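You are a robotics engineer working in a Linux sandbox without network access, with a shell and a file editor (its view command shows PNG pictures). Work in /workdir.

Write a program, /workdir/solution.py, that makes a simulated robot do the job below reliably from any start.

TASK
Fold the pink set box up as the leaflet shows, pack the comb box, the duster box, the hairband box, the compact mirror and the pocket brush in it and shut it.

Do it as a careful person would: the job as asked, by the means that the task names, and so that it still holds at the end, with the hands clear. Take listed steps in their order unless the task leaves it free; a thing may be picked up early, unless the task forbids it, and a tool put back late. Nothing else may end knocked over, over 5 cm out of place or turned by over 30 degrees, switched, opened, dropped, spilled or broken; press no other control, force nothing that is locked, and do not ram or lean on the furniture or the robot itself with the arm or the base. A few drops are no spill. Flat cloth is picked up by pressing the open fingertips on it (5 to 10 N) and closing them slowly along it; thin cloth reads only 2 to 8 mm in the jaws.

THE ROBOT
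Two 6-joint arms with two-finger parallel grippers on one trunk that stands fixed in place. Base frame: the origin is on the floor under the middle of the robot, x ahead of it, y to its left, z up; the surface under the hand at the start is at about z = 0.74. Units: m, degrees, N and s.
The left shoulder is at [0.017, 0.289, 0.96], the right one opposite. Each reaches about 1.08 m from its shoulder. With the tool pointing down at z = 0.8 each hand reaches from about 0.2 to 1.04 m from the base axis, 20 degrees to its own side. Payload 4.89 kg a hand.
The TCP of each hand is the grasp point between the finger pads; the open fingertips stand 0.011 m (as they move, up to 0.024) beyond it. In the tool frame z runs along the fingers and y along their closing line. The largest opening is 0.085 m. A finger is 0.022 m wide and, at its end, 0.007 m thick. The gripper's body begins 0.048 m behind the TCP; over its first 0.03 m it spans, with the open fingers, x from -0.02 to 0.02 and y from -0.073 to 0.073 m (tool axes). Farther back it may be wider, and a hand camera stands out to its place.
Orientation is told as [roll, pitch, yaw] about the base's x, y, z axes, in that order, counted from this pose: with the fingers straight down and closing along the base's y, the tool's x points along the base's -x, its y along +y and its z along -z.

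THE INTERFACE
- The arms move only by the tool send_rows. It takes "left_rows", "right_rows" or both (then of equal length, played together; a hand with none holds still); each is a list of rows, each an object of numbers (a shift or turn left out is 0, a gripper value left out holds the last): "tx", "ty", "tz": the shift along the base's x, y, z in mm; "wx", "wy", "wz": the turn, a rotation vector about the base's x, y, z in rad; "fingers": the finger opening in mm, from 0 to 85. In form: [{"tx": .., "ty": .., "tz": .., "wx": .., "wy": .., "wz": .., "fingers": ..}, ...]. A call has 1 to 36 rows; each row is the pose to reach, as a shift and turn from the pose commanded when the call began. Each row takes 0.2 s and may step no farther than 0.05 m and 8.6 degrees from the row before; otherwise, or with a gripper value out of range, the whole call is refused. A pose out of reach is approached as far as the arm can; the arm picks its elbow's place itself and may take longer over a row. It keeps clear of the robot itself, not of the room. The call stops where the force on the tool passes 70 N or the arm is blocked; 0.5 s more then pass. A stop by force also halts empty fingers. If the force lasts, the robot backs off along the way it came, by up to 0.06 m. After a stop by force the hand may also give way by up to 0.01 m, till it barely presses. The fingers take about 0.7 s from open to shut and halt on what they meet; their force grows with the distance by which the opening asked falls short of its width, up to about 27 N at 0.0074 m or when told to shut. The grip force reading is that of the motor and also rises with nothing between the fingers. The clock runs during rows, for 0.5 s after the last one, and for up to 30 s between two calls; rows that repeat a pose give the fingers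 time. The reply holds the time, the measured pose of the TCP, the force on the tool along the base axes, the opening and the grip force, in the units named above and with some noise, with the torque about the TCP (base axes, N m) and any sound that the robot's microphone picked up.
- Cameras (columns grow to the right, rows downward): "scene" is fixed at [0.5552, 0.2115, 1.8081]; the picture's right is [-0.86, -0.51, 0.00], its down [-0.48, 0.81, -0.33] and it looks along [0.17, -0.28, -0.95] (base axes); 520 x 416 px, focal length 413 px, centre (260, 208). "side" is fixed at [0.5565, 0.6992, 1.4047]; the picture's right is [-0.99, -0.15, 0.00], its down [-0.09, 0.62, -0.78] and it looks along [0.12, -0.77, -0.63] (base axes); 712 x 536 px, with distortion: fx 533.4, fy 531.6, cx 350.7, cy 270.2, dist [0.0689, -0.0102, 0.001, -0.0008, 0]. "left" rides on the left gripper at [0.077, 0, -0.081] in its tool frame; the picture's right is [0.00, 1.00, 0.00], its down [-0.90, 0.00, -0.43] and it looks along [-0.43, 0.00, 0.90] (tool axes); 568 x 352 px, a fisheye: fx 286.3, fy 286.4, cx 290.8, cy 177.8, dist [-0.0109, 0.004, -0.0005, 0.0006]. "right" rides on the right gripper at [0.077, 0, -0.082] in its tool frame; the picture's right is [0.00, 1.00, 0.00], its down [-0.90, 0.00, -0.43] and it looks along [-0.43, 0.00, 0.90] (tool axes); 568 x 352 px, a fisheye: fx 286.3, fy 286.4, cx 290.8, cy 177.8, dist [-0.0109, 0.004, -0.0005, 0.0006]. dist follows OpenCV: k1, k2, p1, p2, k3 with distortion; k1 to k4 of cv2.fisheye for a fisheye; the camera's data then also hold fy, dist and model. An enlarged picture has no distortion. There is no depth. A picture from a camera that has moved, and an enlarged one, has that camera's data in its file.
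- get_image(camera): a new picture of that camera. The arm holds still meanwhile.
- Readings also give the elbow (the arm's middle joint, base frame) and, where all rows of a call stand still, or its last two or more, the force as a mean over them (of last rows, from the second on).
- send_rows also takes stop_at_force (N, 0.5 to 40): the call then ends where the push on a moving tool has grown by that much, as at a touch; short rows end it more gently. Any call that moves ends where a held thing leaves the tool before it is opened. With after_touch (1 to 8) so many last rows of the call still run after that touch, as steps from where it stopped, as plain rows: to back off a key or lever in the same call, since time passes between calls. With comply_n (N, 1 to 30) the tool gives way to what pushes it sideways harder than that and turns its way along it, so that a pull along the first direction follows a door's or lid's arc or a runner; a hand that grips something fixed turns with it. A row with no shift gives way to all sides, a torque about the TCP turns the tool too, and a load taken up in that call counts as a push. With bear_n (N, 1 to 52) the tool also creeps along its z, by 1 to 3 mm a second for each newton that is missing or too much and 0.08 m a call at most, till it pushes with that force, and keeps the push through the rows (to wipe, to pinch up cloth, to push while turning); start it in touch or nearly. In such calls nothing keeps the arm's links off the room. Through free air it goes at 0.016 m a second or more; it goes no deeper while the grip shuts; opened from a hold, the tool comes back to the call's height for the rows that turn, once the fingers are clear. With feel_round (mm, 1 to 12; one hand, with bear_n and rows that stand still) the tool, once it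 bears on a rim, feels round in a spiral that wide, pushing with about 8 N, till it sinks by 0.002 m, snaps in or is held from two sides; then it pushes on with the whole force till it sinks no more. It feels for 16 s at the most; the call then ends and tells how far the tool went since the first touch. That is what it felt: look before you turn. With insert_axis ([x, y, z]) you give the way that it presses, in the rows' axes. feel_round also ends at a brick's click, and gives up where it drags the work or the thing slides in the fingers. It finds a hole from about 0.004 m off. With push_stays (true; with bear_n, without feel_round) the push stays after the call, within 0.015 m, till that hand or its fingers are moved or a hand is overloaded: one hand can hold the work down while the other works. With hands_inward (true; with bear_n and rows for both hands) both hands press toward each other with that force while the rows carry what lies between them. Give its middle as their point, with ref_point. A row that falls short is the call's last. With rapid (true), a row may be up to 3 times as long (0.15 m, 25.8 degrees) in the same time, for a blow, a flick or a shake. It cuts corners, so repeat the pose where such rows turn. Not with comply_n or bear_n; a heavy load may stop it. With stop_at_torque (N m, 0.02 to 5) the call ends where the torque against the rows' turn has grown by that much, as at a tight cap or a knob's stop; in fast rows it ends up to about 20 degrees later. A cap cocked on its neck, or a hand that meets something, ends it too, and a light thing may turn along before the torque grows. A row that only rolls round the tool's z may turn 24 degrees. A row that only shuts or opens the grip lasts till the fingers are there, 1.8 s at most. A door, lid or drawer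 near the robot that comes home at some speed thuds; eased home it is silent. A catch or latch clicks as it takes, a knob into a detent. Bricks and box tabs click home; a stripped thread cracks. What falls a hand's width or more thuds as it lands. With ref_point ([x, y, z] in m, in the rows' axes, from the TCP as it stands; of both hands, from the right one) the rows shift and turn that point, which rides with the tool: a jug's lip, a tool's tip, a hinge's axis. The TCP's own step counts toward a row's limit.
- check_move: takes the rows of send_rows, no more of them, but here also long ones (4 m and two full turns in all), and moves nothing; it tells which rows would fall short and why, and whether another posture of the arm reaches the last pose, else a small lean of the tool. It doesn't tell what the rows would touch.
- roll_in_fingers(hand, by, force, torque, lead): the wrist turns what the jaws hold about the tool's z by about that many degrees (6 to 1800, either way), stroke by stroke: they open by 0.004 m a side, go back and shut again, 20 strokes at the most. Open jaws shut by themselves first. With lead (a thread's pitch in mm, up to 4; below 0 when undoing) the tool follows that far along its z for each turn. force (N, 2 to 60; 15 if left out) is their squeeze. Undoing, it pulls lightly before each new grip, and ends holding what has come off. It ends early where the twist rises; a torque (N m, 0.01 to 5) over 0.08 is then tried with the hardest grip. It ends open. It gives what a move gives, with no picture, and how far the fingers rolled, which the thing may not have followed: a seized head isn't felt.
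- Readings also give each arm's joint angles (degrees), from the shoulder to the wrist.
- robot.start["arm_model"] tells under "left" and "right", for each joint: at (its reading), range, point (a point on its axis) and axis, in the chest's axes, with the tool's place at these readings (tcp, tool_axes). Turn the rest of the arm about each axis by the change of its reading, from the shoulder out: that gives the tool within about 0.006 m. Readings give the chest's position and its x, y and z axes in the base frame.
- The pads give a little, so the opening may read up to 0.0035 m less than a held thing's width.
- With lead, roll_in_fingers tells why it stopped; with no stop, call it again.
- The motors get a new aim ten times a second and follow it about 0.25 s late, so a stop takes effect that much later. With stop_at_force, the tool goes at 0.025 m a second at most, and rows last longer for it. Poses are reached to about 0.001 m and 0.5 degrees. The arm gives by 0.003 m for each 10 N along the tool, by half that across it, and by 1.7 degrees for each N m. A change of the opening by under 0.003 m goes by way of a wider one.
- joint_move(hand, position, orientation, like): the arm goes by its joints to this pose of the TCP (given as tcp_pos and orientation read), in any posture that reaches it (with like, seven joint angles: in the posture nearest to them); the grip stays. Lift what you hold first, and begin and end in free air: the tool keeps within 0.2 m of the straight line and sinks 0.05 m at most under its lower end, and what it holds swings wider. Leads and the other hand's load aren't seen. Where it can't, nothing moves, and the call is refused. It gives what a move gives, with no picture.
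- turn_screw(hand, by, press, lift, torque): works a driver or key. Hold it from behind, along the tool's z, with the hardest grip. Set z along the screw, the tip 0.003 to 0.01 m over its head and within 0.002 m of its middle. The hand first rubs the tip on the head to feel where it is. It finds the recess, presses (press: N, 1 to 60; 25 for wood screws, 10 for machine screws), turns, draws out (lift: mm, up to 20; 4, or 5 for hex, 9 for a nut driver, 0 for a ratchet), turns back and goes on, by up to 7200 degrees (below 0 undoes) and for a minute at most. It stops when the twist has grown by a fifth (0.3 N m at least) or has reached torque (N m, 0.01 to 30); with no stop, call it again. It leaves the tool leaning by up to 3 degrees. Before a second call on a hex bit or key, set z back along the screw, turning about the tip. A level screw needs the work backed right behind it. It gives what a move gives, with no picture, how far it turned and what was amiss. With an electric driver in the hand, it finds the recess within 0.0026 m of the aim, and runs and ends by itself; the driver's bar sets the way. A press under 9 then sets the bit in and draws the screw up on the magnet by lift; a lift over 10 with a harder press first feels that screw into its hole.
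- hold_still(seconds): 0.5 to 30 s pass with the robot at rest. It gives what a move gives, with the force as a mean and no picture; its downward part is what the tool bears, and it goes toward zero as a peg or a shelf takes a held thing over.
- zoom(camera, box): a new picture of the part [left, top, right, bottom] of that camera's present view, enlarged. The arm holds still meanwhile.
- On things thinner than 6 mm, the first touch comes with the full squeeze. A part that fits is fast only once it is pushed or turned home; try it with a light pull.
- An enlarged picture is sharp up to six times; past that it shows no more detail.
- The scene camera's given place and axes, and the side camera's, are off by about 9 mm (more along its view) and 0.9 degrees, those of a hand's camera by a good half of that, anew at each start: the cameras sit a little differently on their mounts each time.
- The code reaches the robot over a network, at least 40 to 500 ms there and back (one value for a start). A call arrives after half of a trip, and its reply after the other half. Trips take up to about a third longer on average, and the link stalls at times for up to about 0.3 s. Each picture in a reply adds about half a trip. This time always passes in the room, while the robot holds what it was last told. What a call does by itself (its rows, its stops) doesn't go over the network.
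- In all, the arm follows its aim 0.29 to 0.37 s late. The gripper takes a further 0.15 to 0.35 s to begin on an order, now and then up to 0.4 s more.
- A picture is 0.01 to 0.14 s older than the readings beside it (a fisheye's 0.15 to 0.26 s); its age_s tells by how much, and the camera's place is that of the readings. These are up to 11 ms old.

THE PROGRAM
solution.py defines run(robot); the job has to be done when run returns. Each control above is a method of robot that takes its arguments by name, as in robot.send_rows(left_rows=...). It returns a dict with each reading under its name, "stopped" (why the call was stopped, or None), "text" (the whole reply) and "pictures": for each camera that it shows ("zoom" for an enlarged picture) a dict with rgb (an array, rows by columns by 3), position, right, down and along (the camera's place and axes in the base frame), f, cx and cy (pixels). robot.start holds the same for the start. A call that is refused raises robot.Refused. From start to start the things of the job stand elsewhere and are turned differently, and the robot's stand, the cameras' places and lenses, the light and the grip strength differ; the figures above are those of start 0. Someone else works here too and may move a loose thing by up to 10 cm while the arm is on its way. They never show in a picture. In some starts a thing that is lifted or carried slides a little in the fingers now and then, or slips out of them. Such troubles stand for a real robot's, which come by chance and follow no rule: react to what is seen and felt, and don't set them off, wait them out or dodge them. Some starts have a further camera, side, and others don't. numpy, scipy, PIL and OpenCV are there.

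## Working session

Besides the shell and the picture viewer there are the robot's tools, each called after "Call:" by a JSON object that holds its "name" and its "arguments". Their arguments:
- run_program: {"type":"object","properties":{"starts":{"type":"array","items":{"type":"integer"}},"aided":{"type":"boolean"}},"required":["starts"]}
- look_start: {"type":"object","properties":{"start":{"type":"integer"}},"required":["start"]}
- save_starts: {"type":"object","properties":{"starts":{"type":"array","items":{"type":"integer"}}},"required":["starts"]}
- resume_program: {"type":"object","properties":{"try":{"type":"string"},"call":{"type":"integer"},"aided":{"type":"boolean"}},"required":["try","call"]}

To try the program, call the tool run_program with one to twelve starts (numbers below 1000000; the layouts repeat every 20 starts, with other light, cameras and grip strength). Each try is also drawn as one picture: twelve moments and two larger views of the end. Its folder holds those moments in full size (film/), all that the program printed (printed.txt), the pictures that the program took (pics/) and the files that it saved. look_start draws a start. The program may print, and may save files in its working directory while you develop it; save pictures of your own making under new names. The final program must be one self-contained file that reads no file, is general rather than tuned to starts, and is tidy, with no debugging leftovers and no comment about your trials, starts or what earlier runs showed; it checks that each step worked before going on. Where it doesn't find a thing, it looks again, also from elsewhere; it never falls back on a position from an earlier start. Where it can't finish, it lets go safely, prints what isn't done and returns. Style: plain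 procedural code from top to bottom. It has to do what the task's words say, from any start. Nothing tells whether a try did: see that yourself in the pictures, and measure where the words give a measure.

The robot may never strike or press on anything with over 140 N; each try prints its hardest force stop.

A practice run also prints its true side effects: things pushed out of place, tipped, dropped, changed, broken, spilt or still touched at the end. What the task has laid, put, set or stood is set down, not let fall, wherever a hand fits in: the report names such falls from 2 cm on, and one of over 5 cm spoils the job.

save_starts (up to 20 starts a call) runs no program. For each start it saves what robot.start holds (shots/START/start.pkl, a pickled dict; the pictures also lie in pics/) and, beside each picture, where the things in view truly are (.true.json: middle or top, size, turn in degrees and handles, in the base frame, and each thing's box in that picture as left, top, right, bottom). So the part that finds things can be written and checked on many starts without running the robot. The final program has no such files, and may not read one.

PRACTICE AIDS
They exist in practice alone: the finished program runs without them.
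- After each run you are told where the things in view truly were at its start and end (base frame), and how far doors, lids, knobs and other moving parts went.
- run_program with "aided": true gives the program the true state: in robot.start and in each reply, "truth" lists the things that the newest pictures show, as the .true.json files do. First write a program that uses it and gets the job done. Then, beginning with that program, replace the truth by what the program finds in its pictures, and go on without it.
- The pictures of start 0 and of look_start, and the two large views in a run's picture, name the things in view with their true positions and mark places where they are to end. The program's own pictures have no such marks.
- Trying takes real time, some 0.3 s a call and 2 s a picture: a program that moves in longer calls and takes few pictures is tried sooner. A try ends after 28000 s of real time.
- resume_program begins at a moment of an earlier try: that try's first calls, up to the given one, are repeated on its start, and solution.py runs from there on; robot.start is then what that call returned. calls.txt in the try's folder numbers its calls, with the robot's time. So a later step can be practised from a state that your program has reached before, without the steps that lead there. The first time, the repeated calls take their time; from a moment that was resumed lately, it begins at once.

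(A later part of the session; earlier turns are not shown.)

```bash
cd /workdir && ls src dev && wc -l src/*.py && cat src/a_model.py
```

```text
dev:
a.png
b.png
cam.py
e1.py
e10.py
e11.py
e12.py
e13.py
e14.py
e15.py
e16.py
e17.py
e18.py
e19.py
e2.py
e20.py
e21.py
e22.py
e23.py
e24.py
e25.py
e3.py
e4.py
e5.py
e6.py
e7.py
e8.py
e9.py
ed.py
f.py
geom.py
lg.py
lib.py
mk.sh
mk2.sh
off.py
rec.py
rect.py
sheet.py
survey.py
t1.py
t10.py
t11.py
t12.py
t13.py
t14.py
t15.py
t16.py
t17.py
t18.py
t2.py
t3.py
t4.py
t5.py
t6.py
t7.py
t8.py
t9.py
tl.sh
wrap.py
wrap2.py

src:
a_model.py
b_vision.py
c_motion.py
d_survey.py
e_items.py
f_room.py
g_fold.py
h_close.py
x_catch.py
x_survey.py
y_start.py
z_run.py
  148 src/a_model.py
  214 src/b_vision.py
  180 src/c_motion.py
  135 src/d_survey.py
  150 src/e_items.py
   89 src/f_room.py
  219 src/g_fold.py
   94 src/h_close.py
   43 src/x_catch.py
   16 src/x_survey.py
   13 src/y_start.py
   60 src/z_run.py
 1361 total
"""Fold the pink set box, pack the five travel items in it and shut it.

Lengths are in mm and angles in degrees. Work points are given in the box frame: the origin is on
the table under the middle of the box's base, X points away from the robot, Y toward the lid, Z up.
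The "front" hand works on the side of the front wall, the "back" hand on the side of the lid.
"""
import re

import cv2
import numpy as np
from scipy.ndimage import (binary_closing, binary_fill_holes, binary_opening, distance_transform_edt, label,
                           map_coordinates)
from scipy.spatial.transform import Rotation

UP = np.array([0.0, 0.0, 1.0])
HANDS = ('left', 'right')
ARM_BASE = {'left': np.array([60.0, 420.0]), 'right': np.array([60.0, -420.0])}
TOOL_DOWN = np.diag([-1.0, 1.0, -1.0])
NEAR, FRONT, BACK = (-1, 0, 0), (0, -1, 0), (0, 1, 0)
SIDES = {'far': 1, 'near': -1}
MAP_MIDDLE, MAP_HALF, MAP_CELL = np.array([700.0, 0.0]), 800, 5

# What is known so far: x, y and heading of each thing, each crease's angle, each camera's mounting
# error, and how high the item that is being looked at is lifted.
EST = {}
# The robot, its last reply, the hands' roles and the poses last commanded.
STATE = {}


class Failed(Exception):
    """A step cannot be finished."""


def sind(angle):
    return np.sin(np.radians(angle))


def cosd(angle):
    return np.cos(np.radians(angle))


def unit(vector):
    return np.asarray(vector, float) / np.linalg.norm(vector)


def heading(vector):
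    return np.degrees(np.arctan2(vector[1], vector[0]))


def wrap(angle):
    return (angle + 180) % 360 - 180


# ---------------------------------------------------------------- shapes of the box and the items

def both_sides(half):
    return half + [(-x, y) for x, y in half[::-1]]


# Panel: parent, a point of its crease, the way it points when flat, its outline when flat.
PANELS = {
    'base': (None, (0, 0), (0, 1), both_sides([(106, -84.6), (106, 84.6)])),
    'front wall': ('base', (0, -84.6), (0, -1), both_sides([(106, -84.6), (106, -136.8)])),
    'wall top': ('front wall', (0, -136.8), (0, -1), both_sides([(104.3, -136.8), (104.3, -141.3)])),
    'inner wall': ('wall top', (0, -141.3), (0, -1), both_sides(
        [(104.3, -141.3), (101.5, -192.5), (75, -192.5), (73, -194.8), (44, -194.8), (42, -192.5)])),
    'back wall': ('base', (0, 84.6), (0, 1), both_sides([(106, 84.6), (106, 136.7)])),
    'lid': ('back wall', (0, 136.7), (0, 1), both_sides([(103.5, 136.7), (103.5, 298.6)])),
    'flap': ('lid', (0, 298.6), (0, 1), both_sides([(98, 298.6), (87, 344)])),
}
for side, s in SIDES.items():
    PANELS[side + ' wall'] = ('base', (106 * s, 0), (s, 0), [
        (x * s, y) for x, y in [(106, -82.3), (158.4, -82.3), (158.4, 82.3), (106, 82.3)]])
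    PANELS[side + ' front ear'] = (side + ' wall', (0, -82.3), (0, -1), [
        (x * s, y) for x, y in [(108, -82.3), (108, -143), (147, -143), (156.8, -123), (156.8, -82.3)]])
    PANELS[side + ' back ear'] = (side + ' wall', (0, 82.3), (0, 1), [
        (x * s, y) for x, y in [(108, 82.3), (108, 138.5), (147, 138.5), (156.8, 119), (156.8, 82.3)]])
    PANELS[side + ' wing'] = ('lid', (102.5 * s, 0), (s, 0), [
        (x * s, y) for x, y in [(102.5, 142), (114, 145.5), (125, 152.5), (138, 169), (148, 190), (148, 277.5),
                                (102.5, 293.6)]])


def oblong(length, width):
    return [(length / 2 * x, width / 2 * y) for x, y in ((1, 1), (-1, 1), (-1, -1), (1, -1))]


def oval(length, width, middle=0):
    return [(middle + length / 2 * cosd(a), width / 2 * sind(a)) for a in range(0, 360, 20)]


# Item: length, width and height, and the outlines and heights of its parts.
ITEMS = {
    'comb box': ((96, 30, 16), [(oblong(96, 30), 16)]),
    'duster box': ((84, 28, 26), [(oblong(84, 28), 26)]),
    'hairband box': ((52, 40, 22), [(oblong(52, 40), 22)]),
    'compact mirror': ((55, 55, 17), [(oval(55, 55), 16)]),
    'pocket brush': ((102, 40, 25), [(oval(62, 40, 20), 13), ([(0, 8.5), (-51, 8.5), (-51, -8.5), (0, -8.5)], 13)]),
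}


def frame(thing='box', place=None):
    """Origin and axes of a thing in the base frame."""
    x, y, angle = EST[thing] if place is None else place
    along, across = np.array([cosd(angle), sind(angle), 0]), np.array([sind(angle), -cosd(angle), 0])
    axes = (across * STATE['mirror'], along) if thing == 'box' else (along, -across)
    return np.array([x, y, STATE['table']]), np.column_stack(axes + (UP,))


def to_base(points, thing='box', place=None):
    origin, axes = frame(thing, place)
    return origin + np.asarray(points, float) @ axes.T


def to_work(points, place=None):
    origin, axes = frame('box', place)
    return (np.asarray(points, float) - origin) @ axes


def beads(corners, spacing=5):
    """Points all round a polygon."""
    corners = np.asarray(corners, float)
    return np.vstack([np.linspace(a, b, int(np.linalg.norm(b - a) / spacing) + 1, endpoint=False)
                      for a, b in zip(corners, np.roll(corners, -1, axis=0))])


PANEL_BEADS = {name: beads([(x, y, 0) for x, y in panel[3]]) for name, panel in PANELS.items()}
ITEM_BEADS = {name: [] for name in ITEMS}
for name, (_, parts) in ITEMS.items():
    for corners, height in parts:
        ITEM_BEADS[name] += [beads([(x, y, z) for x, y in corners], 3) for z in np.linspace(0, height, 4)]


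def faces(thing):
    """The thing's flat faces in the base frame, as it is believed to lie and to be folded."""
    if thing != 'box':
        return [to_base(points + UP * EST['lift'], thing) for points in ITEM_BEADS[thing]]
    placed = {None: (np.eye(3), 0.85 * UP)}
    for name, (parent, crease, outward, _) in PANELS.items():
        turn = cv2.Rodrigues(np.radians(EST[name][0]) * np.array([outward[1], -outward[0], 0.0]))[0]
        rotation, shift = placed[parent]
        crease = np.array(crease + (0,), float)
        placed[name] = (rotation @ turn, shift + rotation @ (crease - turn @ crease))
    return [to_base(PANEL_BEADS[name] @ placed[name][0].T + placed[name][1]) for name in PANELS]


def set_folds(angles):
    EST.update({name: np.array([float(angle)]) for name, angle in angles.items()})
```

```bash
cd /workdir && cat src/c_motion.py src/g_fold.py
```

```text
# ---------------------------------------------------------------- moving the hands

def other(hand):
    return HANDS[hand == 'left']


def own_side(hand):
    return FRONT if hand == STATE['front'] else BACK


def tip_length(opening):
    """How far the fingertips stand beyond the TCP."""
    return 24 - 13 * (opening / 85) ** 2.2


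def measured(hand):
    reply = STATE['reply']
    turn = Rotation.from_euler('xyz', reply[hand + '_orientation'], degrees=True).as_matrix()
    return 1000 * np.array(reply[hand + '_tcp_pos']), turn @ TOOL_DOWN


def width(hand):
    return 1000 * STATE['reply'][hand + '_width']


def force(hand):
    return np.array(STATE['reply'].get(hand + '_mean force', STATE['reply'][hand + '_ft_force']))


def base_pose(point, along=-UP, camera=NEAR, opening=0, tips=None):
    """Pose (TCP, axes, opening) with the fingertips at point, as they stand at the opening tips."""
    z = unit(along)
    x = unit(np.asarray(camera) - z * (z @ camera))
    return point - z * tip_length(opening if tips is None else tips), np.column_stack([x, np.cross(z, x), z]), opening


def pose(point, along=-UP, camera=NEAR, opening=0, tips=None, place=None):
    """The same, given in the box frame."""
    axes = frame('box', place)[1]
    return base_pose(to_base(point, 'box', place), axes @ along, axes @ camera, opening, tips)


def tip_height(target):
    return (target[0] + target[1][:, 2] * tip_length(target[2]))[2] - STATE['table']


def shifted(target, shift):
    return (target[0] + shift,) + target[1:]


def raised(target, height):
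    return shifted(target, UP * max(0, height - tip_height(target)))


def opened(hand, opening):
    return STATE[hand][:2] + (opening,)


def between(start, end, share):
    turn = Rotation.from_matrix(end[1] @ start[1].T).as_rotvec()
    return start[0] + (end[0] - start[0]) * share, Rotation.from_rotvec(turn * share).as_matrix() @ start[1], end[2]


def in_steps(start, way, step):
    poses = []
    for end in way:
        turn = np.degrees(Rotation.from_matrix(end[1] @ start[1].T).magnitude())
        count = max(1, int(np.ceil(max(np.linalg.norm(end[0] - start[0]) / step, turn / 8.4))))
        poses += [between(start, end, (i + 1) / count) for i in range(count)]
        start = end
    return poses


def as_row(start, end):
    turn = Rotation.from_matrix(end[1] @ start[1].T).as_rotvec()
    return dict(zip(('tx', 'ty', 'tz', 'wx', 'wy', 'wz', 'fingers'), map(float, (*(end[0] - start[0]), *turn, end[2]))))


def move(ways, step=45, **options):
    """Take each hand through its list of poses, step mm a row. Gives the text of the replies."""
    paths = {hand: in_steps(STATE[hand], way, step) for hand, way in ways.items()}
    text = ''
    while any(paths.values()):
        count = min(36, max(map(len, paths.values())))
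        rows = {hand: (path + (path[-1:] or [STATE[hand]]) * count)[:count] for hand, path in paths.items()}
        reply = STATE['reply'] = STATE['robot'].send_rows(
            **{hand + '_rows': [as_row(STATE[hand], end) for end in part] for hand, part in rows.items()}, **options)
        text += reply['text']
        STATE.update({hand: part[-1] for hand, part in rows.items()})
        if not reply['stopped'] and 'out of reach' not in reply['text']:
            paths = {hand: path[count:] for hand, path in paths.items()}
            continue
        if reply['stopped'] and 'stop_at_force' in options and 'held thing' not in reply['text']:
            break
        wanted = {hand: STATE[hand] for hand in HANDS}
        STATE.update({hand: measured(hand) + (STATE[hand][2],) for hand in HANDS})
        if 'held thing' not in reply['text']:
            raise Failed(reply['stopped'] or 'a pose was out of reach')
        if STATE['carrying'] or text.count('held thing') > 3:
            raise Failed('it slipped out of the fingers')
        row = int(re.search(r'in row (\d+)', reply['text']).group(1)) - 1
        paths = {hand: in_steps(STATE[hand], paths.get(hand, [])[row:] or [wanted[hand]], 48) for hand in HANDS}
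    return text


def feel_down(hand, target, limit=4):
    """Go slowly to the target. Gives whether something was touched on the way."""
    begin = STATE[hand]
    move({hand: [target]}, step=4, stop_at_force=limit)
    if not STATE['reply']['stopped']:
        return False
    way = target[0] - begin[0]
    STATE[hand] = between(begin, target, (measured(hand)[0] - begin[0]) @ way / (way @ way))
    return True


def wait(seconds):
    STATE['reply'] = STATE['robot'].hold_still(seconds=seconds)


def take(camera):
    """A picture. A hand hangs free for it, which also shows how far it is off the pose commanded."""
    if camera in HANDS:
        STATE[camera] = between(STATE[camera], measured(camera) + STATE[camera][2:], 0.5)
    return dict(STATE['robot'].get_image(camera=camera)['pictures'][camera], camera=camera)


def take_scene():
    """The scene camera's whole view at double size, put together from four enlarged quarters."""
    rows, columns = STATE['robot'].start['pictures']['scene']['rgb'].shape[:2]
    tiles = [[STATE['robot'].zoom(camera='scene', box=[left, top, left + columns // 2, top + rows // 2])
              ['pictures']['zoom'] for left in (0, columns // 2)] for top in (0, rows // 2)]
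    return dict(tiles[0][0], camera='scene', rgb=np.vstack([np.hstack([tile['rgb'] for tile in row]) for row in tiles]))


def clearance(layer, points):
    """Distance of base-frame points from the table's edge or from the leaflet."""
    if layer not in STATE:
        return np.full(np.shape(points)[:-1], 1000.0)
    cells = (np.asarray(points)[..., :2] - MAP_MIDDLE + MAP_HALF) / MAP_CELL
    return map_coordinates(STATE[layer], [cells[..., 1].ravel(), cells[..., 0].ravel()], order=1,
                           mode='nearest').reshape(cells.shape[:-1])


def reach(hand, points):
    return np.linalg.norm(np.asarray(points)[..., :2] - ARM_BASE[hand], axis=-1)


def wrist_turn(hand, point, camera):
    """The wrist cannot turn the camera through the side that faces away from the shoulder."""
    return wrap(heading(camera) - heading(ARM_BASE[hand] - point[:2]))


def travel(hand, target, height=80):
    """Up, across and down to the target: round the leaflet, and the way that the wrist can turn."""
    start, end = raised(STATE[hand], height), raised(target, height)
    point, axes, opening = between(start, end, 0.5)
    turns = [wrist_turn(hand, stop[0], stop[1][:, 0]) for stop in (start, end)]
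    if abs(wrap(wrist_turn(hand, point, axes[:, 0]) - np.mean(turns))) > 120:
        axes = np.diag([-1.0, -1.0, 1.0]) @ axes
    needed = min(120, *clearance('leaflet', [start[0], end[0]])) - 3
    for _ in range(8):
        if clearance('leaflet', np.linspace([start[0], end[0]], point, 12)).min() >= needed:
            break
        point = point - [30, 0, 0]
    return [start, (point, axes, opening), end, target]


def park(*hands):
    """Take the hands up and aside, out of each other's way and out of the scene camera's."""
    ways = {}
    for hand in hands:
        STATE['holds'].pop(hand, None)
        aside = np.array([370, 640 * np.sign(ARM_BASE[hand][1]), STATE['table'] + 260])
        if np.linalg.norm(STATE[hand][0] - aside) > 40:
            ways[hand] = travel(hand, base_pose(aside), 120)
    if ways:
        move(ways)


# ---------------------------------------------------------------- folding

def look(hand, y, *loose):
    """Look down on the box with the fingers over y, and find it anew. Gives the picture."""
    view = pose((0, y, 170), camera=own_side(hand))
    STATE['holds'].pop(hand, None)
    move({hand: travel(hand, view) + [view] * 2})
    picture = take(hand)
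    if not locate_box(picture, *loose):
        raise Failed('the box is not where it was')
    return picture


def check_fold(hand, y, name, least, *loose):
    """Look whether the panel stands at least that far up."""
    picture = look(hand, y)
    seen_angle(picture, name, range(0, 111, 5))
    locate_box(picture, name, *loose)
    if EST[name][0] < least:
        raise Failed(f'the {name} stands at only {EST[name][0]:.0f} degrees')


def check_ear(hand, y, name, before):
    """Look whether the ear has gone in, or still stands out where it did before."""
    picture = look(hand, y, name.split()[0] + ' wall')
    if seen_angle(picture, name, (90, before, 0)) < 90:
        raise Failed(f'the {name} still stands out')


def hold(hand, y, look_y):
    """Pin the card to the table at y with one hand, while the other one looks on from look_y."""
    if STATE['holds'].get(hand) == y:
        return
    look(other(hand), look_y)
    camera = own_side(hand)
    spots = [pose((0, y, z), (0, -0.2 * camera[1], -1), camera) for z in (20, 8, 1, -5, -5, -5)]
    move({hand: travel(hand, spots[0]) + spots[1:]})
    if not 6 < force(hand)[2] < 35:
        raise Failed('the fingers do not bear on the card as they should')
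    STATE['holds'][hand] = y


def edge_pose(point, outward, camera, lean=0):
    """The shut fingers stand outward of point, touch it with their tips' edge and lean outward."""
    outward = np.array(outward, float)
    return pose(point + 11 * (outward * cosd(lean) - UP * sind(lean)), -UP * cosd(lean) - outward * sind(lean), camera)


def round_crease(crease, outward, camera):
    """Gives the function from an angle and a radius about a level crease to the fingers' pose."""
    def at(angle, radius, lift=0):
        point = np.array(crease) + radius * (np.array(outward) * cosd(angle) + UP * sind(angle))
        return edge_pose(point + UP * lift, outward, camera)
    return at


def catch_edge(hand, at, length):
    """Press the fingers against a flat panel's edge. Gives the way on, which lifts the panel by it.

    Fingertips that are pushed over the table straight away from the shoulder may dig in, so they come at a slant.
    """
    caught = at(0, length - 4, -3)
    inward, away = caught[0] - at(0, length + 6, -3)[0], unit(caught[0][:2] - ARM_BASE[hand])
    aside = min((k * np.cross(UP, inward) for k in (0, -1, 1)), key=lambda aside: max(0.6, unit(inward + aside)[:2] @ away))
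    way = [shifted(at(0, length + 6, lift), -aside) for lift in (40, 8, 1, 1, -2.5)]
    move({hand: travel(hand, way[0]) + way[1:]})
    move({hand: [caught] * 3}, step=2.5)
    return [at(8 * i * 53 / length, length - 4 - 0.4 * i, -1) for i in (1, 2, 3, 4)]


def overfold(hand, at, length, top, seconds):
    """Fold a panel well past upright and keep it there, so that it springs back to upright."""
    way = catch_edge(hand, at, length) + [at(46, length - 6, -1), at(58, length - 6, -1), at(72, length - 8)]
    move({hand: way + [at(angle, length - 10) for angle in (86, 100, 115, top - 14, top - 4, top, top, top)]})
    wait(seconds)
    move({hand: [at(110, length - 4), at(80, length), at(60, length + 10), at(60, length + 10, 25)]})


def fold_wall(first):
    side, hand = STATE['first wall']
    if not first:
        side, hand = 'far' if side == 'near' else 'near', STATE['front']
    s, end = SIDES[side], own_side(hand)[1]
    ears = (side + ' front ear', side + ' back ear')
    hold(other(hand), -70 * end, 90 * end)
    overfold(hand, round_crease((106 * s, 60 * end, 0), (s, 0, 0), NEAR), 52.3, 153, 6)
    set_folds({side + ' wall': 88, ears[0]: -12, ears[1]: -12})
    check_fold(hand, 90 * end, side + ' wall', 80, *ears)


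def drag_box():
    """Slide the blank to its working place by the wall that stands."""
    (side, hand), goal = STATE['first wall'], STATE['goal']

    def arrived():
        return np.abs((EST['box'] - goal) / (8, 8, 3)).max() < 1

    def astride(height, opening, place=None):
        return pose((106 * SIDES[side], 0, height), camera=own_side(hand), opening=opening, tips=0, place=place)

    if arrived():
        return
    park(other(hand))
    look(hand, 90 * own_side(hand)[1])
    move({hand: travel(hand, astride(62, 50)) + [astride(62, 50)] * 2})
    if feel_down(hand, astride(28, 50)):
        raise Failed('the fingers do not get astride the wall')
    move({hand: [astride(28, 0)] * 2})
    move({hand: [astride(28, 0, place) for place in np.linspace(EST['box'], goal, 6)] + [astride(28, 0, goal)] * 2}, step=15)
    EST['box'] = goal.copy()
    move({hand: [astride(28, 30)] * 2})
    look(hand, 90 * own_side(hand)[1])
    if not arrived():
        raise Failed('the blank did not come along')


def swing_ear(hand, s, end, begin, top):
    """Swing an ear in about its upright crease, well past square, and keep it there a moment."""
    def at(angle, radius=38, height=7, gap=0):
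        ear = np.array([-s * sind(angle), end * cosd(angle), 0])
        face = np.array([s * cosd(angle), end * sind(angle), 0])
        tips = (106 * s, 82.3 * end, height) + radius * ear + face * (np.abs(face) @ (11, 11.5, 0) + 1 + gap)
        return pose(tips, -UP * cosd(15) - face * sind(15), NEAR)

    begin = min(0, begin + 10)
    way = travel(hand, at(begin, 40, 30, 15)) + [at(begin, 40, 7, 15)] + [at(angle) for angle in np.linspace(begin, top, 11)]
    move({hand: way + way[-1:] * 2})
    wait(2)
    move({hand: [at(120), at(90), at(60, 45), at(60, 45, 75)]})


def fold_front_ear(side):
    """Swing the ear in, then set its wall upright again."""
    front, s, name = STATE['front'], SIDES[side], side + ' front ear'
    hold(STATE['back'], 70, -90)
    before = EST[name][0]
    swing_ear(front, s, -1, before, 161)
    upright = [edge_pose((x * s, -60, 35), (s, 0, 0), NEAR) for x in (125, 112, 106, 104.5, 104.5, 104.5, 125)]
    move({front: travel(front, upright[0], 75) + upright[1:]})
    set_folds({name: 90})
    check_ear(front, -90, name, before)


def roll_front_wall():
    """Raise the front wall against the ears, roll it over them and push it down inside."""
    front = STATE['front']
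    hold(STATE['back'], 70, -90)
    inner = round_crease((0, -139, 0), FRONT, FRONT)
    wall = round_crease((0, -84.6, 0), FRONT, FRONT)
    top = round_crease((0, -88.6, 56.6), FRONT, FRONT)
    way = catch_edge(front, inner, 53) + [inner(44, 47.5, -1), inner(56, 47.5, -1), inner(68, 47.5, -1), inner(68, 47.5, -8)]
    move({front: way + list(map(wall, np.linspace(35, 112, 8), (74, 70, 69, 70, 72, 75, 78, 81)))})
    move({front: [top(angle, 40) for angle in (155, 168, 178)]})
    for part in (((-69, 51, 0), (-68, 45, 0)), ((-67, 39, 0), (-66, 34, 0)), ((-67, 27, 3), (-71, 22, 6)),
                 ((-75, 20, 10),) * 2, ((-78, 20, 10),) * 2):
        move({front: [edge_pose((0, y, z), BACK, FRONT, lean) for y, z, lean in part]})
    if (force(front) @ frame()[1])[1] < 2.5:
        raise Failed('the inner wall is not behind the fingers')


def latch_front_wall():
    """One open finger keeps the inner wall in while the other presses the wall down till its tabs click."""
    front = STATE['front']

    def at(y, z, roll=35, yaw=14, lean=0):
        turn = Rotation.from_euler('yxz', [-roll, -lean, -yaw], degrees=True).as_matrix()
        return pose((-35, y, z) + turn @ (35, 11, 0), -turn[:, 2], -turn[:, 1], 70)

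    def press(y):
        move({front: [at(y, 23)] * 2})
        return any('click' in move({front: [at(y, z)] * 3}) for z in (6, 2, -2, -6, -9))

    move({front: [opened(front, 70)] * 2})
    move({front: [at(-78, 26, roll, 0, 10) for roll in (0, 8, 16, 24, 30, 35)]
          + [at(-78.5, 25, 35, 7, 5), at(-79, 25), at(-81, 24)]})
    STATE['latched'] = any(press(y) for y in (-82.5, -84.5, -81, -86))
    move({front: [at(-80, 25), at(-65, 30, 35, 10)] + [pose((0, -40, 45), (0, 0.2, -1), FRONT, w) for w in (70, 0)]})
    if not STATE['latched']:
        raise Failed('the tabs did not click')


def fold_front_wall():
    if not STATE['latched']:
        roll_front_wall()
        latch_front_wall()
    set_folds({name: 89.5 for name in ('front wall', 'wall top', 'inner wall', 'near wall', 'far wall')})
    check_fold(STATE['front'], -90, 'front wall', 80)
    set_folds({'front wall': 89.5})


def fold_back_ear(side):
    back, name = STATE['back'], side + ' back ear'
    hold(STATE['front'], -45, 120)
    before = EST[name][0]
    swing_ear(back, SIDES[side], 1, before, 163)
    set_folds({name: 90})
    check_ear(back, 120, name, before)


def fold_wing(side):
    back, s = STATE['back'], SIDES[side]
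    hold(STATE['front'], 150, 290)
    overfold(back, round_crease((102.5 * s, 260, 0), (s, 0, 0), NEAR), 45.5, 160, 3)
    set_folds({side + ' wing': 92})
    check_fold(back, 290, side + ' wing', 87)


def fold_flap():
    back = STATE['back']
    hold(STATE['front'], 150, 290)
    at = round_crease((0, 298.6, 0), BACK, BACK)
    way = catch_edge(back, at, 45.4) + [at(46, 39.4, -1), at(58, 39.4, -1), at(72, 37.4), at(86, 35.4)]
    move({back: way + [at(100, 35.4)] * 2})
    wait(5)
    move({back: [at(80, 40), at(55, 44), at(45, 50), at(45, 55, 45)]})
    set_folds({'flap': 57})
    check_fold(back, 290, 'flap', 40)
```

```bash
cd /workdir && cat src/h_close.py src/y_start.py src/z_run.py src/f_room.py
```

```text
# ---------------------------------------------------------------- shutting the lid

def on_lid(wall, lid, length, flap=0, down_flap=0):
    """A point on the outside of the lid, or of its flap, with the three creases at these angles."""
    def ray(angle):
        return np.array([0, cosd(angle), sind(angle)])

    return ((0, 84.6, 0) + 52.1 * ray(wall) + length * ray(wall + lid) + down_flap * ray(wall + lid + flap)
            + 0.85 * ray(wall + lid + flap - 90))


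def behind_lid(wall, lid, length, lean):
    return edge_pose(on_lid(wall, lid, length), BACK, BACK, lean)


def astride_flap(wall, lid, flap, opening, away=0):
    angle = wall + lid + flap
    return pose(on_lid(wall, lid, 161.9, flap, 18 + away), (0, -cosd(angle), -sind(angle)), NEAR, opening, 0)


def on_front_wall(height):
    return pose((0, -85, height), (0, sind(30), -cosd(30)), FRONT)


def steady_box():
    """The front hand keeps the box in its place by the top of the front wall."""
    front = STATE['front']
    if STATE['holds'].get(front) == 'wall':
        return
    look(STATE['back'], 290)
    move({front: travel(front, on_front_wall(60)) + [on_front_wall(z) for z in (53, 49, 49, 49)]})
    if force(front)[2] < 3:
        raise Failed('the fingers do not bear on the front wall')
    STATE['holds'][front] = 'wall'


def raise_lid():
    """Crease the back wall by lifting the lid by its flap, so that a finger fits under the lid."""
    back = STATE['back']
    steady_box()
    wall, lid = EST['back wall'][0], EST['lid'][0]
    way = [astride_flap(wall, lid, 80 - 0.55 * (wall + lid), 60, away) for away in (60, 20, 0)]
    move({back: travel(back, way[0]) + way[1:]})
    move({back: [opened(back, 0)] * 2})

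    def lifted(angle):
        return astride_flap(angle, min(angle, 14), max(40, 80 - 0.55 * (angle + min(angle, 14))), 0)

    move({back: [lifted(angle) for angle in (2, 6, 12, 20, 30, 40, 50, 58, 60, 60) if angle > wall]})
    wait(4)
    move({back: [lifted(angle) for angle in (50, 40, 30)] + [astride_flap(22, 6, 58, 0)]})
    move({back: [astride_flap(22, 6, 58, 70)] * 2})
    move({back: [astride_flap(22, 6, 58, 70, 50)] + [edge_pose((0, 370, 180), BACK, BACK, 30)] * 3})
    set_folds({'lid': 4})
    if seen_angle(take(back), 'back wall', range(0, 41, 2)) < 12:
        raise Failed('the lid did not stay up')


def shut_lid():
    """The back hand swings the lid over while the front hand tucks the flap in behind the front wall."""
    front, back = STATE['front'], STATE['back']

    def in_front(point, lean=25):
        return edge_pose(point, FRONT, FRONT, lean)

    steady_box()
    way = [edge_pose((0, y, z), BACK, BACK, lean) for y, z, lean in ((370, 180, 30), (345, 40, 50), (310, 28, 50))]
    move({back: travel(back, way[0]) + way[1:]})
    move({back: [behind_lid(8, 3, 135, 50)]})
    move({back: [behind_lid(min(89, slope - 6), max(6, slope - 89), 130, np.clip(108 - slope, 30, 50))
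                 for slope in (18, 24, 30, 36, 44, 52, 60, 69, 77, 85, 93, 101, 109)] + [behind_lid(89, 20, 110, 30)]}, step=20)
    move({front: [on_front_wall(60), in_front((0, -140, 80)), in_front((0, -140, 125))]})
    move({back: [behind_lid(89, lid, 110, 25) for lid in (28, 36, 44, 52, 58, 63, 66, 66)]}, step=20)
    move({front: [in_front(on_lid(90, 66, 161.9, flap, 33)) for flap in (45, 64, 64)]})
    for part in (((66, 76, 33), (66, 90, 33), (66, 104, 33), (67, 113, 33)), ((72, 112, 31), (76, 110, 26)),
                 ((79, 106, 20), (80, 100, 18))):
        move({front: [in_front(on_lid(90, lid, 161.9, flap, down)) for lid, flap, down in part],
              back: [behind_lid(90, lid, 110, 25) for lid, _, _ in part]}, step=20)
    move({front: [in_front((0, -110, 70), 30), in_front((0, -110, 35), 40), in_front((0, -87, 35), 40)]})
    move({back: [behind_lid(90, lid, length, 25) for lid, length in ((84, 110), (88, 110), (88, 130), (90.5, 130), (90.5, 130))]},
         step=15)
    wait(8)
    move({back: [raised(STATE[back], height) for height in (65, 200)],
          front: [in_front((0, -130, 45), 40), in_front((0, -180, 150), 40)]}, step=25)
    set_folds({'back wall': 88, 'lid': 94, 'flap': 86})
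    look(front, -90)
    park(front)
    view = edge_pose((0, 140, 90), BACK, BACK, 35)
    move({back: travel(back, view) + [view] * 2})
    if seen_angle(take(back), 'lid', range(94, 40, -2)) < 90:
        raise Failed('the lid did not stay shut')
    park(back)



# ---------------------------------------------------------------- the job

def start(robot):
    STATE.clear()
    STATE.update(robot=robot, reply=robot.start, table=740.0, mirror=1, carrying=None, holds={}, found=set(), packed=[],
                 latched=False, neutral={camera: 0.07 for camera in HANDS + ('scene',)})
    STATE.update({hand: measured(hand) + (min(85, width(hand)),) for hand in HANDS})
    EST.update({camera: np.zeros(6) for camera in STATE['neutral']})
    EST.update({thing: np.zeros(3) for thing in ('box', *ITEMS)})
    EST['lift'] = np.zeros(1)
    set_folds({name: 0 for name in PANELS})


def withdraw():
    """Put down what is held, draw the fingers back the way that they point and take the hands aside."""
    if STATE['carrying']:
        put_back()
    let_go(*HANDS)
    move({hand: [shifted(STATE[hand], -50 * STATE[hand][1][:, 2])] for hand in HANDS})
    park(*HANDS)


def find_all_anew():
    scene = take_scene()
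    if not locate_box(scene):
        look_for('box', scene)
        EST['box'][2] = wrap(EST['box'][2])
    revise_folds(scene)
    locate_box(scene)
    find_items(scene)


def attempt(words, step, *arguments):
    """Do a step. If it fails, withdraw, find everything anew and do it again. Gives whether it was done."""
    for tries in range(4):
        try:
            if tries:
                withdraw()
                find_all_anew()
            step(*arguments)
            return True
        except (Failed, STATE['robot'].Refused) as trouble:
            print(f'Trying to {words}: {trouble}')
    return False


def run(robot):
    start(robot)
    steps = [('find the things', survey),
             ('make room', make_room),
             ('fold the first side wall', fold_wall, True),
             ('slide the blank to its working place', drag_box),
             ('fold the second side wall', fold_wall, False),
             *((f'fold the {side} front ear', fold_front_ear, side) for side in ('near', 'far')),
             ('fold and latch the front wall', fold_front_wall),
             *((f'fold the {side} back ear', fold_back_ear, side) for side in ('near', 'far')),
             *((f'fold the {side} wing', fold_wing, side) for side in ('far', 'near')),
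             ('fold the flap', fold_flap),
             *((f'pack the {name}', pack, name) for name in ITEMS),
             ('raise the lid', raise_lid),
             ('shut the lid', shut_lid)]
    while steps and attempt(*steps[0]):
        steps.pop(0)
    if not steps:
        print('The box is folded, packed and shut.')
        return
    print('Not done: ' + ', '.join(step[0] for step in steps))
    try:
        withdraw()
    except (Failed, robot.Refused) as trouble:
        print(f'The hands could not be taken aside: {trouble}')

# ---------------------------------------------------------------- making room

# Half-widths and Y ranges of the oblongs that the card and the fingers sweep.
WORK_AREA = ((118, -207, 356), (172, -155, 305), (200, -85, -35), (190, 235, 285), (25, -235, 385))
# Outermost points that each hand works at, that face the leaflet, and that need the table under them.
REACHED = {'front': ((176, -60), (202, -122), (0, 200), (0, -215), (50, 40)),
           'back': ((202, 122), (165, 260), (0, 366), (50, -40))}
FAR_SIDE = ((118, -207), (150, -140), (190, -60), (150, 140), (180, 260), (110, 356))
ON_TABLE = ((-100, -85), (-100, 85), (-60, 290), (0, -215), (0, 366))


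def choose_first_wall():
    """The side wall and the hand that can work where the blank lies now.

    A finger cannot get at an edge of the card that lies just along the table's edge.
    """
    def amiss(choice):
        side, hand = choice
        rim, finger = (to_base((x * SIDES[side], 60 * own_side(hand)[1], 0)) for x in (158, 182))
        return np.clip([20 - abs(clearance('edge', rim)), reach(hand, finger) - 905, 25 - clearance('leaflet', finger)],
                       0, None).sum()

    return min(((side, STATE[role]) for side in ('near', 'far') for role in ('front', 'back')), key=amiss)


def choose_place(first_side):
    """The nearest place for the box where the hands can work all round it."""
    now, square = EST['box'], 90 * STATE['mirror']
    near_rims = [(-148, 260)] + [(-158, -60)] * (first_side == 'far')
    shifts = plan_grid((0, 0), 300, 5, 0).reshape(-1, 1, 3) * [1, 1, 0]
    best, best_place = np.inf, now
    for angle in np.append(square + np.arange(-12, 13, 3), np.clip(now[2], square - 15, square + 15)):
        def spots(points, share=1):
            place = (now[0], now[1], now[2] + share * (angle - now[2]))
            return to_base([(x, y, 0) for x, y in points], 'box', place) + share * shifts

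        amiss = [reach(STATE[role], spots(points)) - 885 for role, points in REACHED.items()]
        amiss += [30 - clearance('leaflet', spots(FAR_SIDE)), 10 - clearance('edge', spots(ON_TABLE)),
                  np.minimum(20, clearance('leaflet', spots(FAR_SIDE, 0))) - clearance('leaflet', spots(FAR_SIDE, 0.4)),
                  22 - np.abs(clearance('edge', spots(near_rims)))]
        effort = np.linalg.norm(shifts[:, 0], axis=1) + 2 * abs(angle - now[2])
        cost = effort + 50 * (effort > 0) + 10 * np.hstack(amiss).clip(0).sum(axis=1)
        if cost.min() < best:
            best, best_place = cost.min(), np.append(now[:2] + shifts[cost.argmin(), 0, :2], angle)
    return best_place


def in_work_area(points, goal, margin):
    """Which base-frame points the work would meet, with the box anywhere on its way to the goal."""
    met = np.zeros(len(points), bool)
    for place in np.linspace(EST['box'], goal, 8):
        x, y, _ = to_work(points, place).T
        for half, low, high in WORK_AREA:
            met |= (np.abs(x) < half + margin) & (y > low - margin) & (y < high + margin)
    return met


def free_spot(name, hand, goal):
    """The nearest place for an item that is within easy reach and out of the way."""
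    spots = plan_grid(EST[name], 600, 10, 0).reshape(-1, 3)
    free = (clearance('edge', spots) > 70) & (clearance('leaflet', spots) > 130) & ~in_work_area(spots, goal, 65)
    free &= (reach(hand, spots) > 380) & (reach(hand, spots) < 820)
    for item in ITEMS.keys() - {name}:
        free &= np.linalg.norm(spots[:, :2] - EST[item][:2], axis=1) > 115
    if not free.any():
        raise Failed(f'there is no free spot for the {name}')
    spots = spots[free, :2]
    return np.append(spots[np.linalg.norm(spots - EST[name][:2], axis=1).argmin()], EST[name][2])


def put_aside(name, goal):
    grip = pick_up(name)
    place = free_spot(name, grip[0], goal)
    carry(name, grip, place)
    if locate_item(name, set_down(name, grip, place)) < 0.5:
        raise Failed(f'the {name} is not where it was put')


def make_room():
    """Choose the working place. Move the items that lie on the blank, in the way or barely within reach."""
    STATE['first wall'] = choose_first_wall()
    goal = STATE['goal'] = choose_place(STATE['first wall'][0])
    for name in ITEMS:
        too_far = min(reach(hand, EST[name]) for hand in HANDS) > 895
        if too_far or in_work_area(np.vstack(faces(name)), goal, 0).any():
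            put_aside(name, goal)
    park(*HANDS)
```

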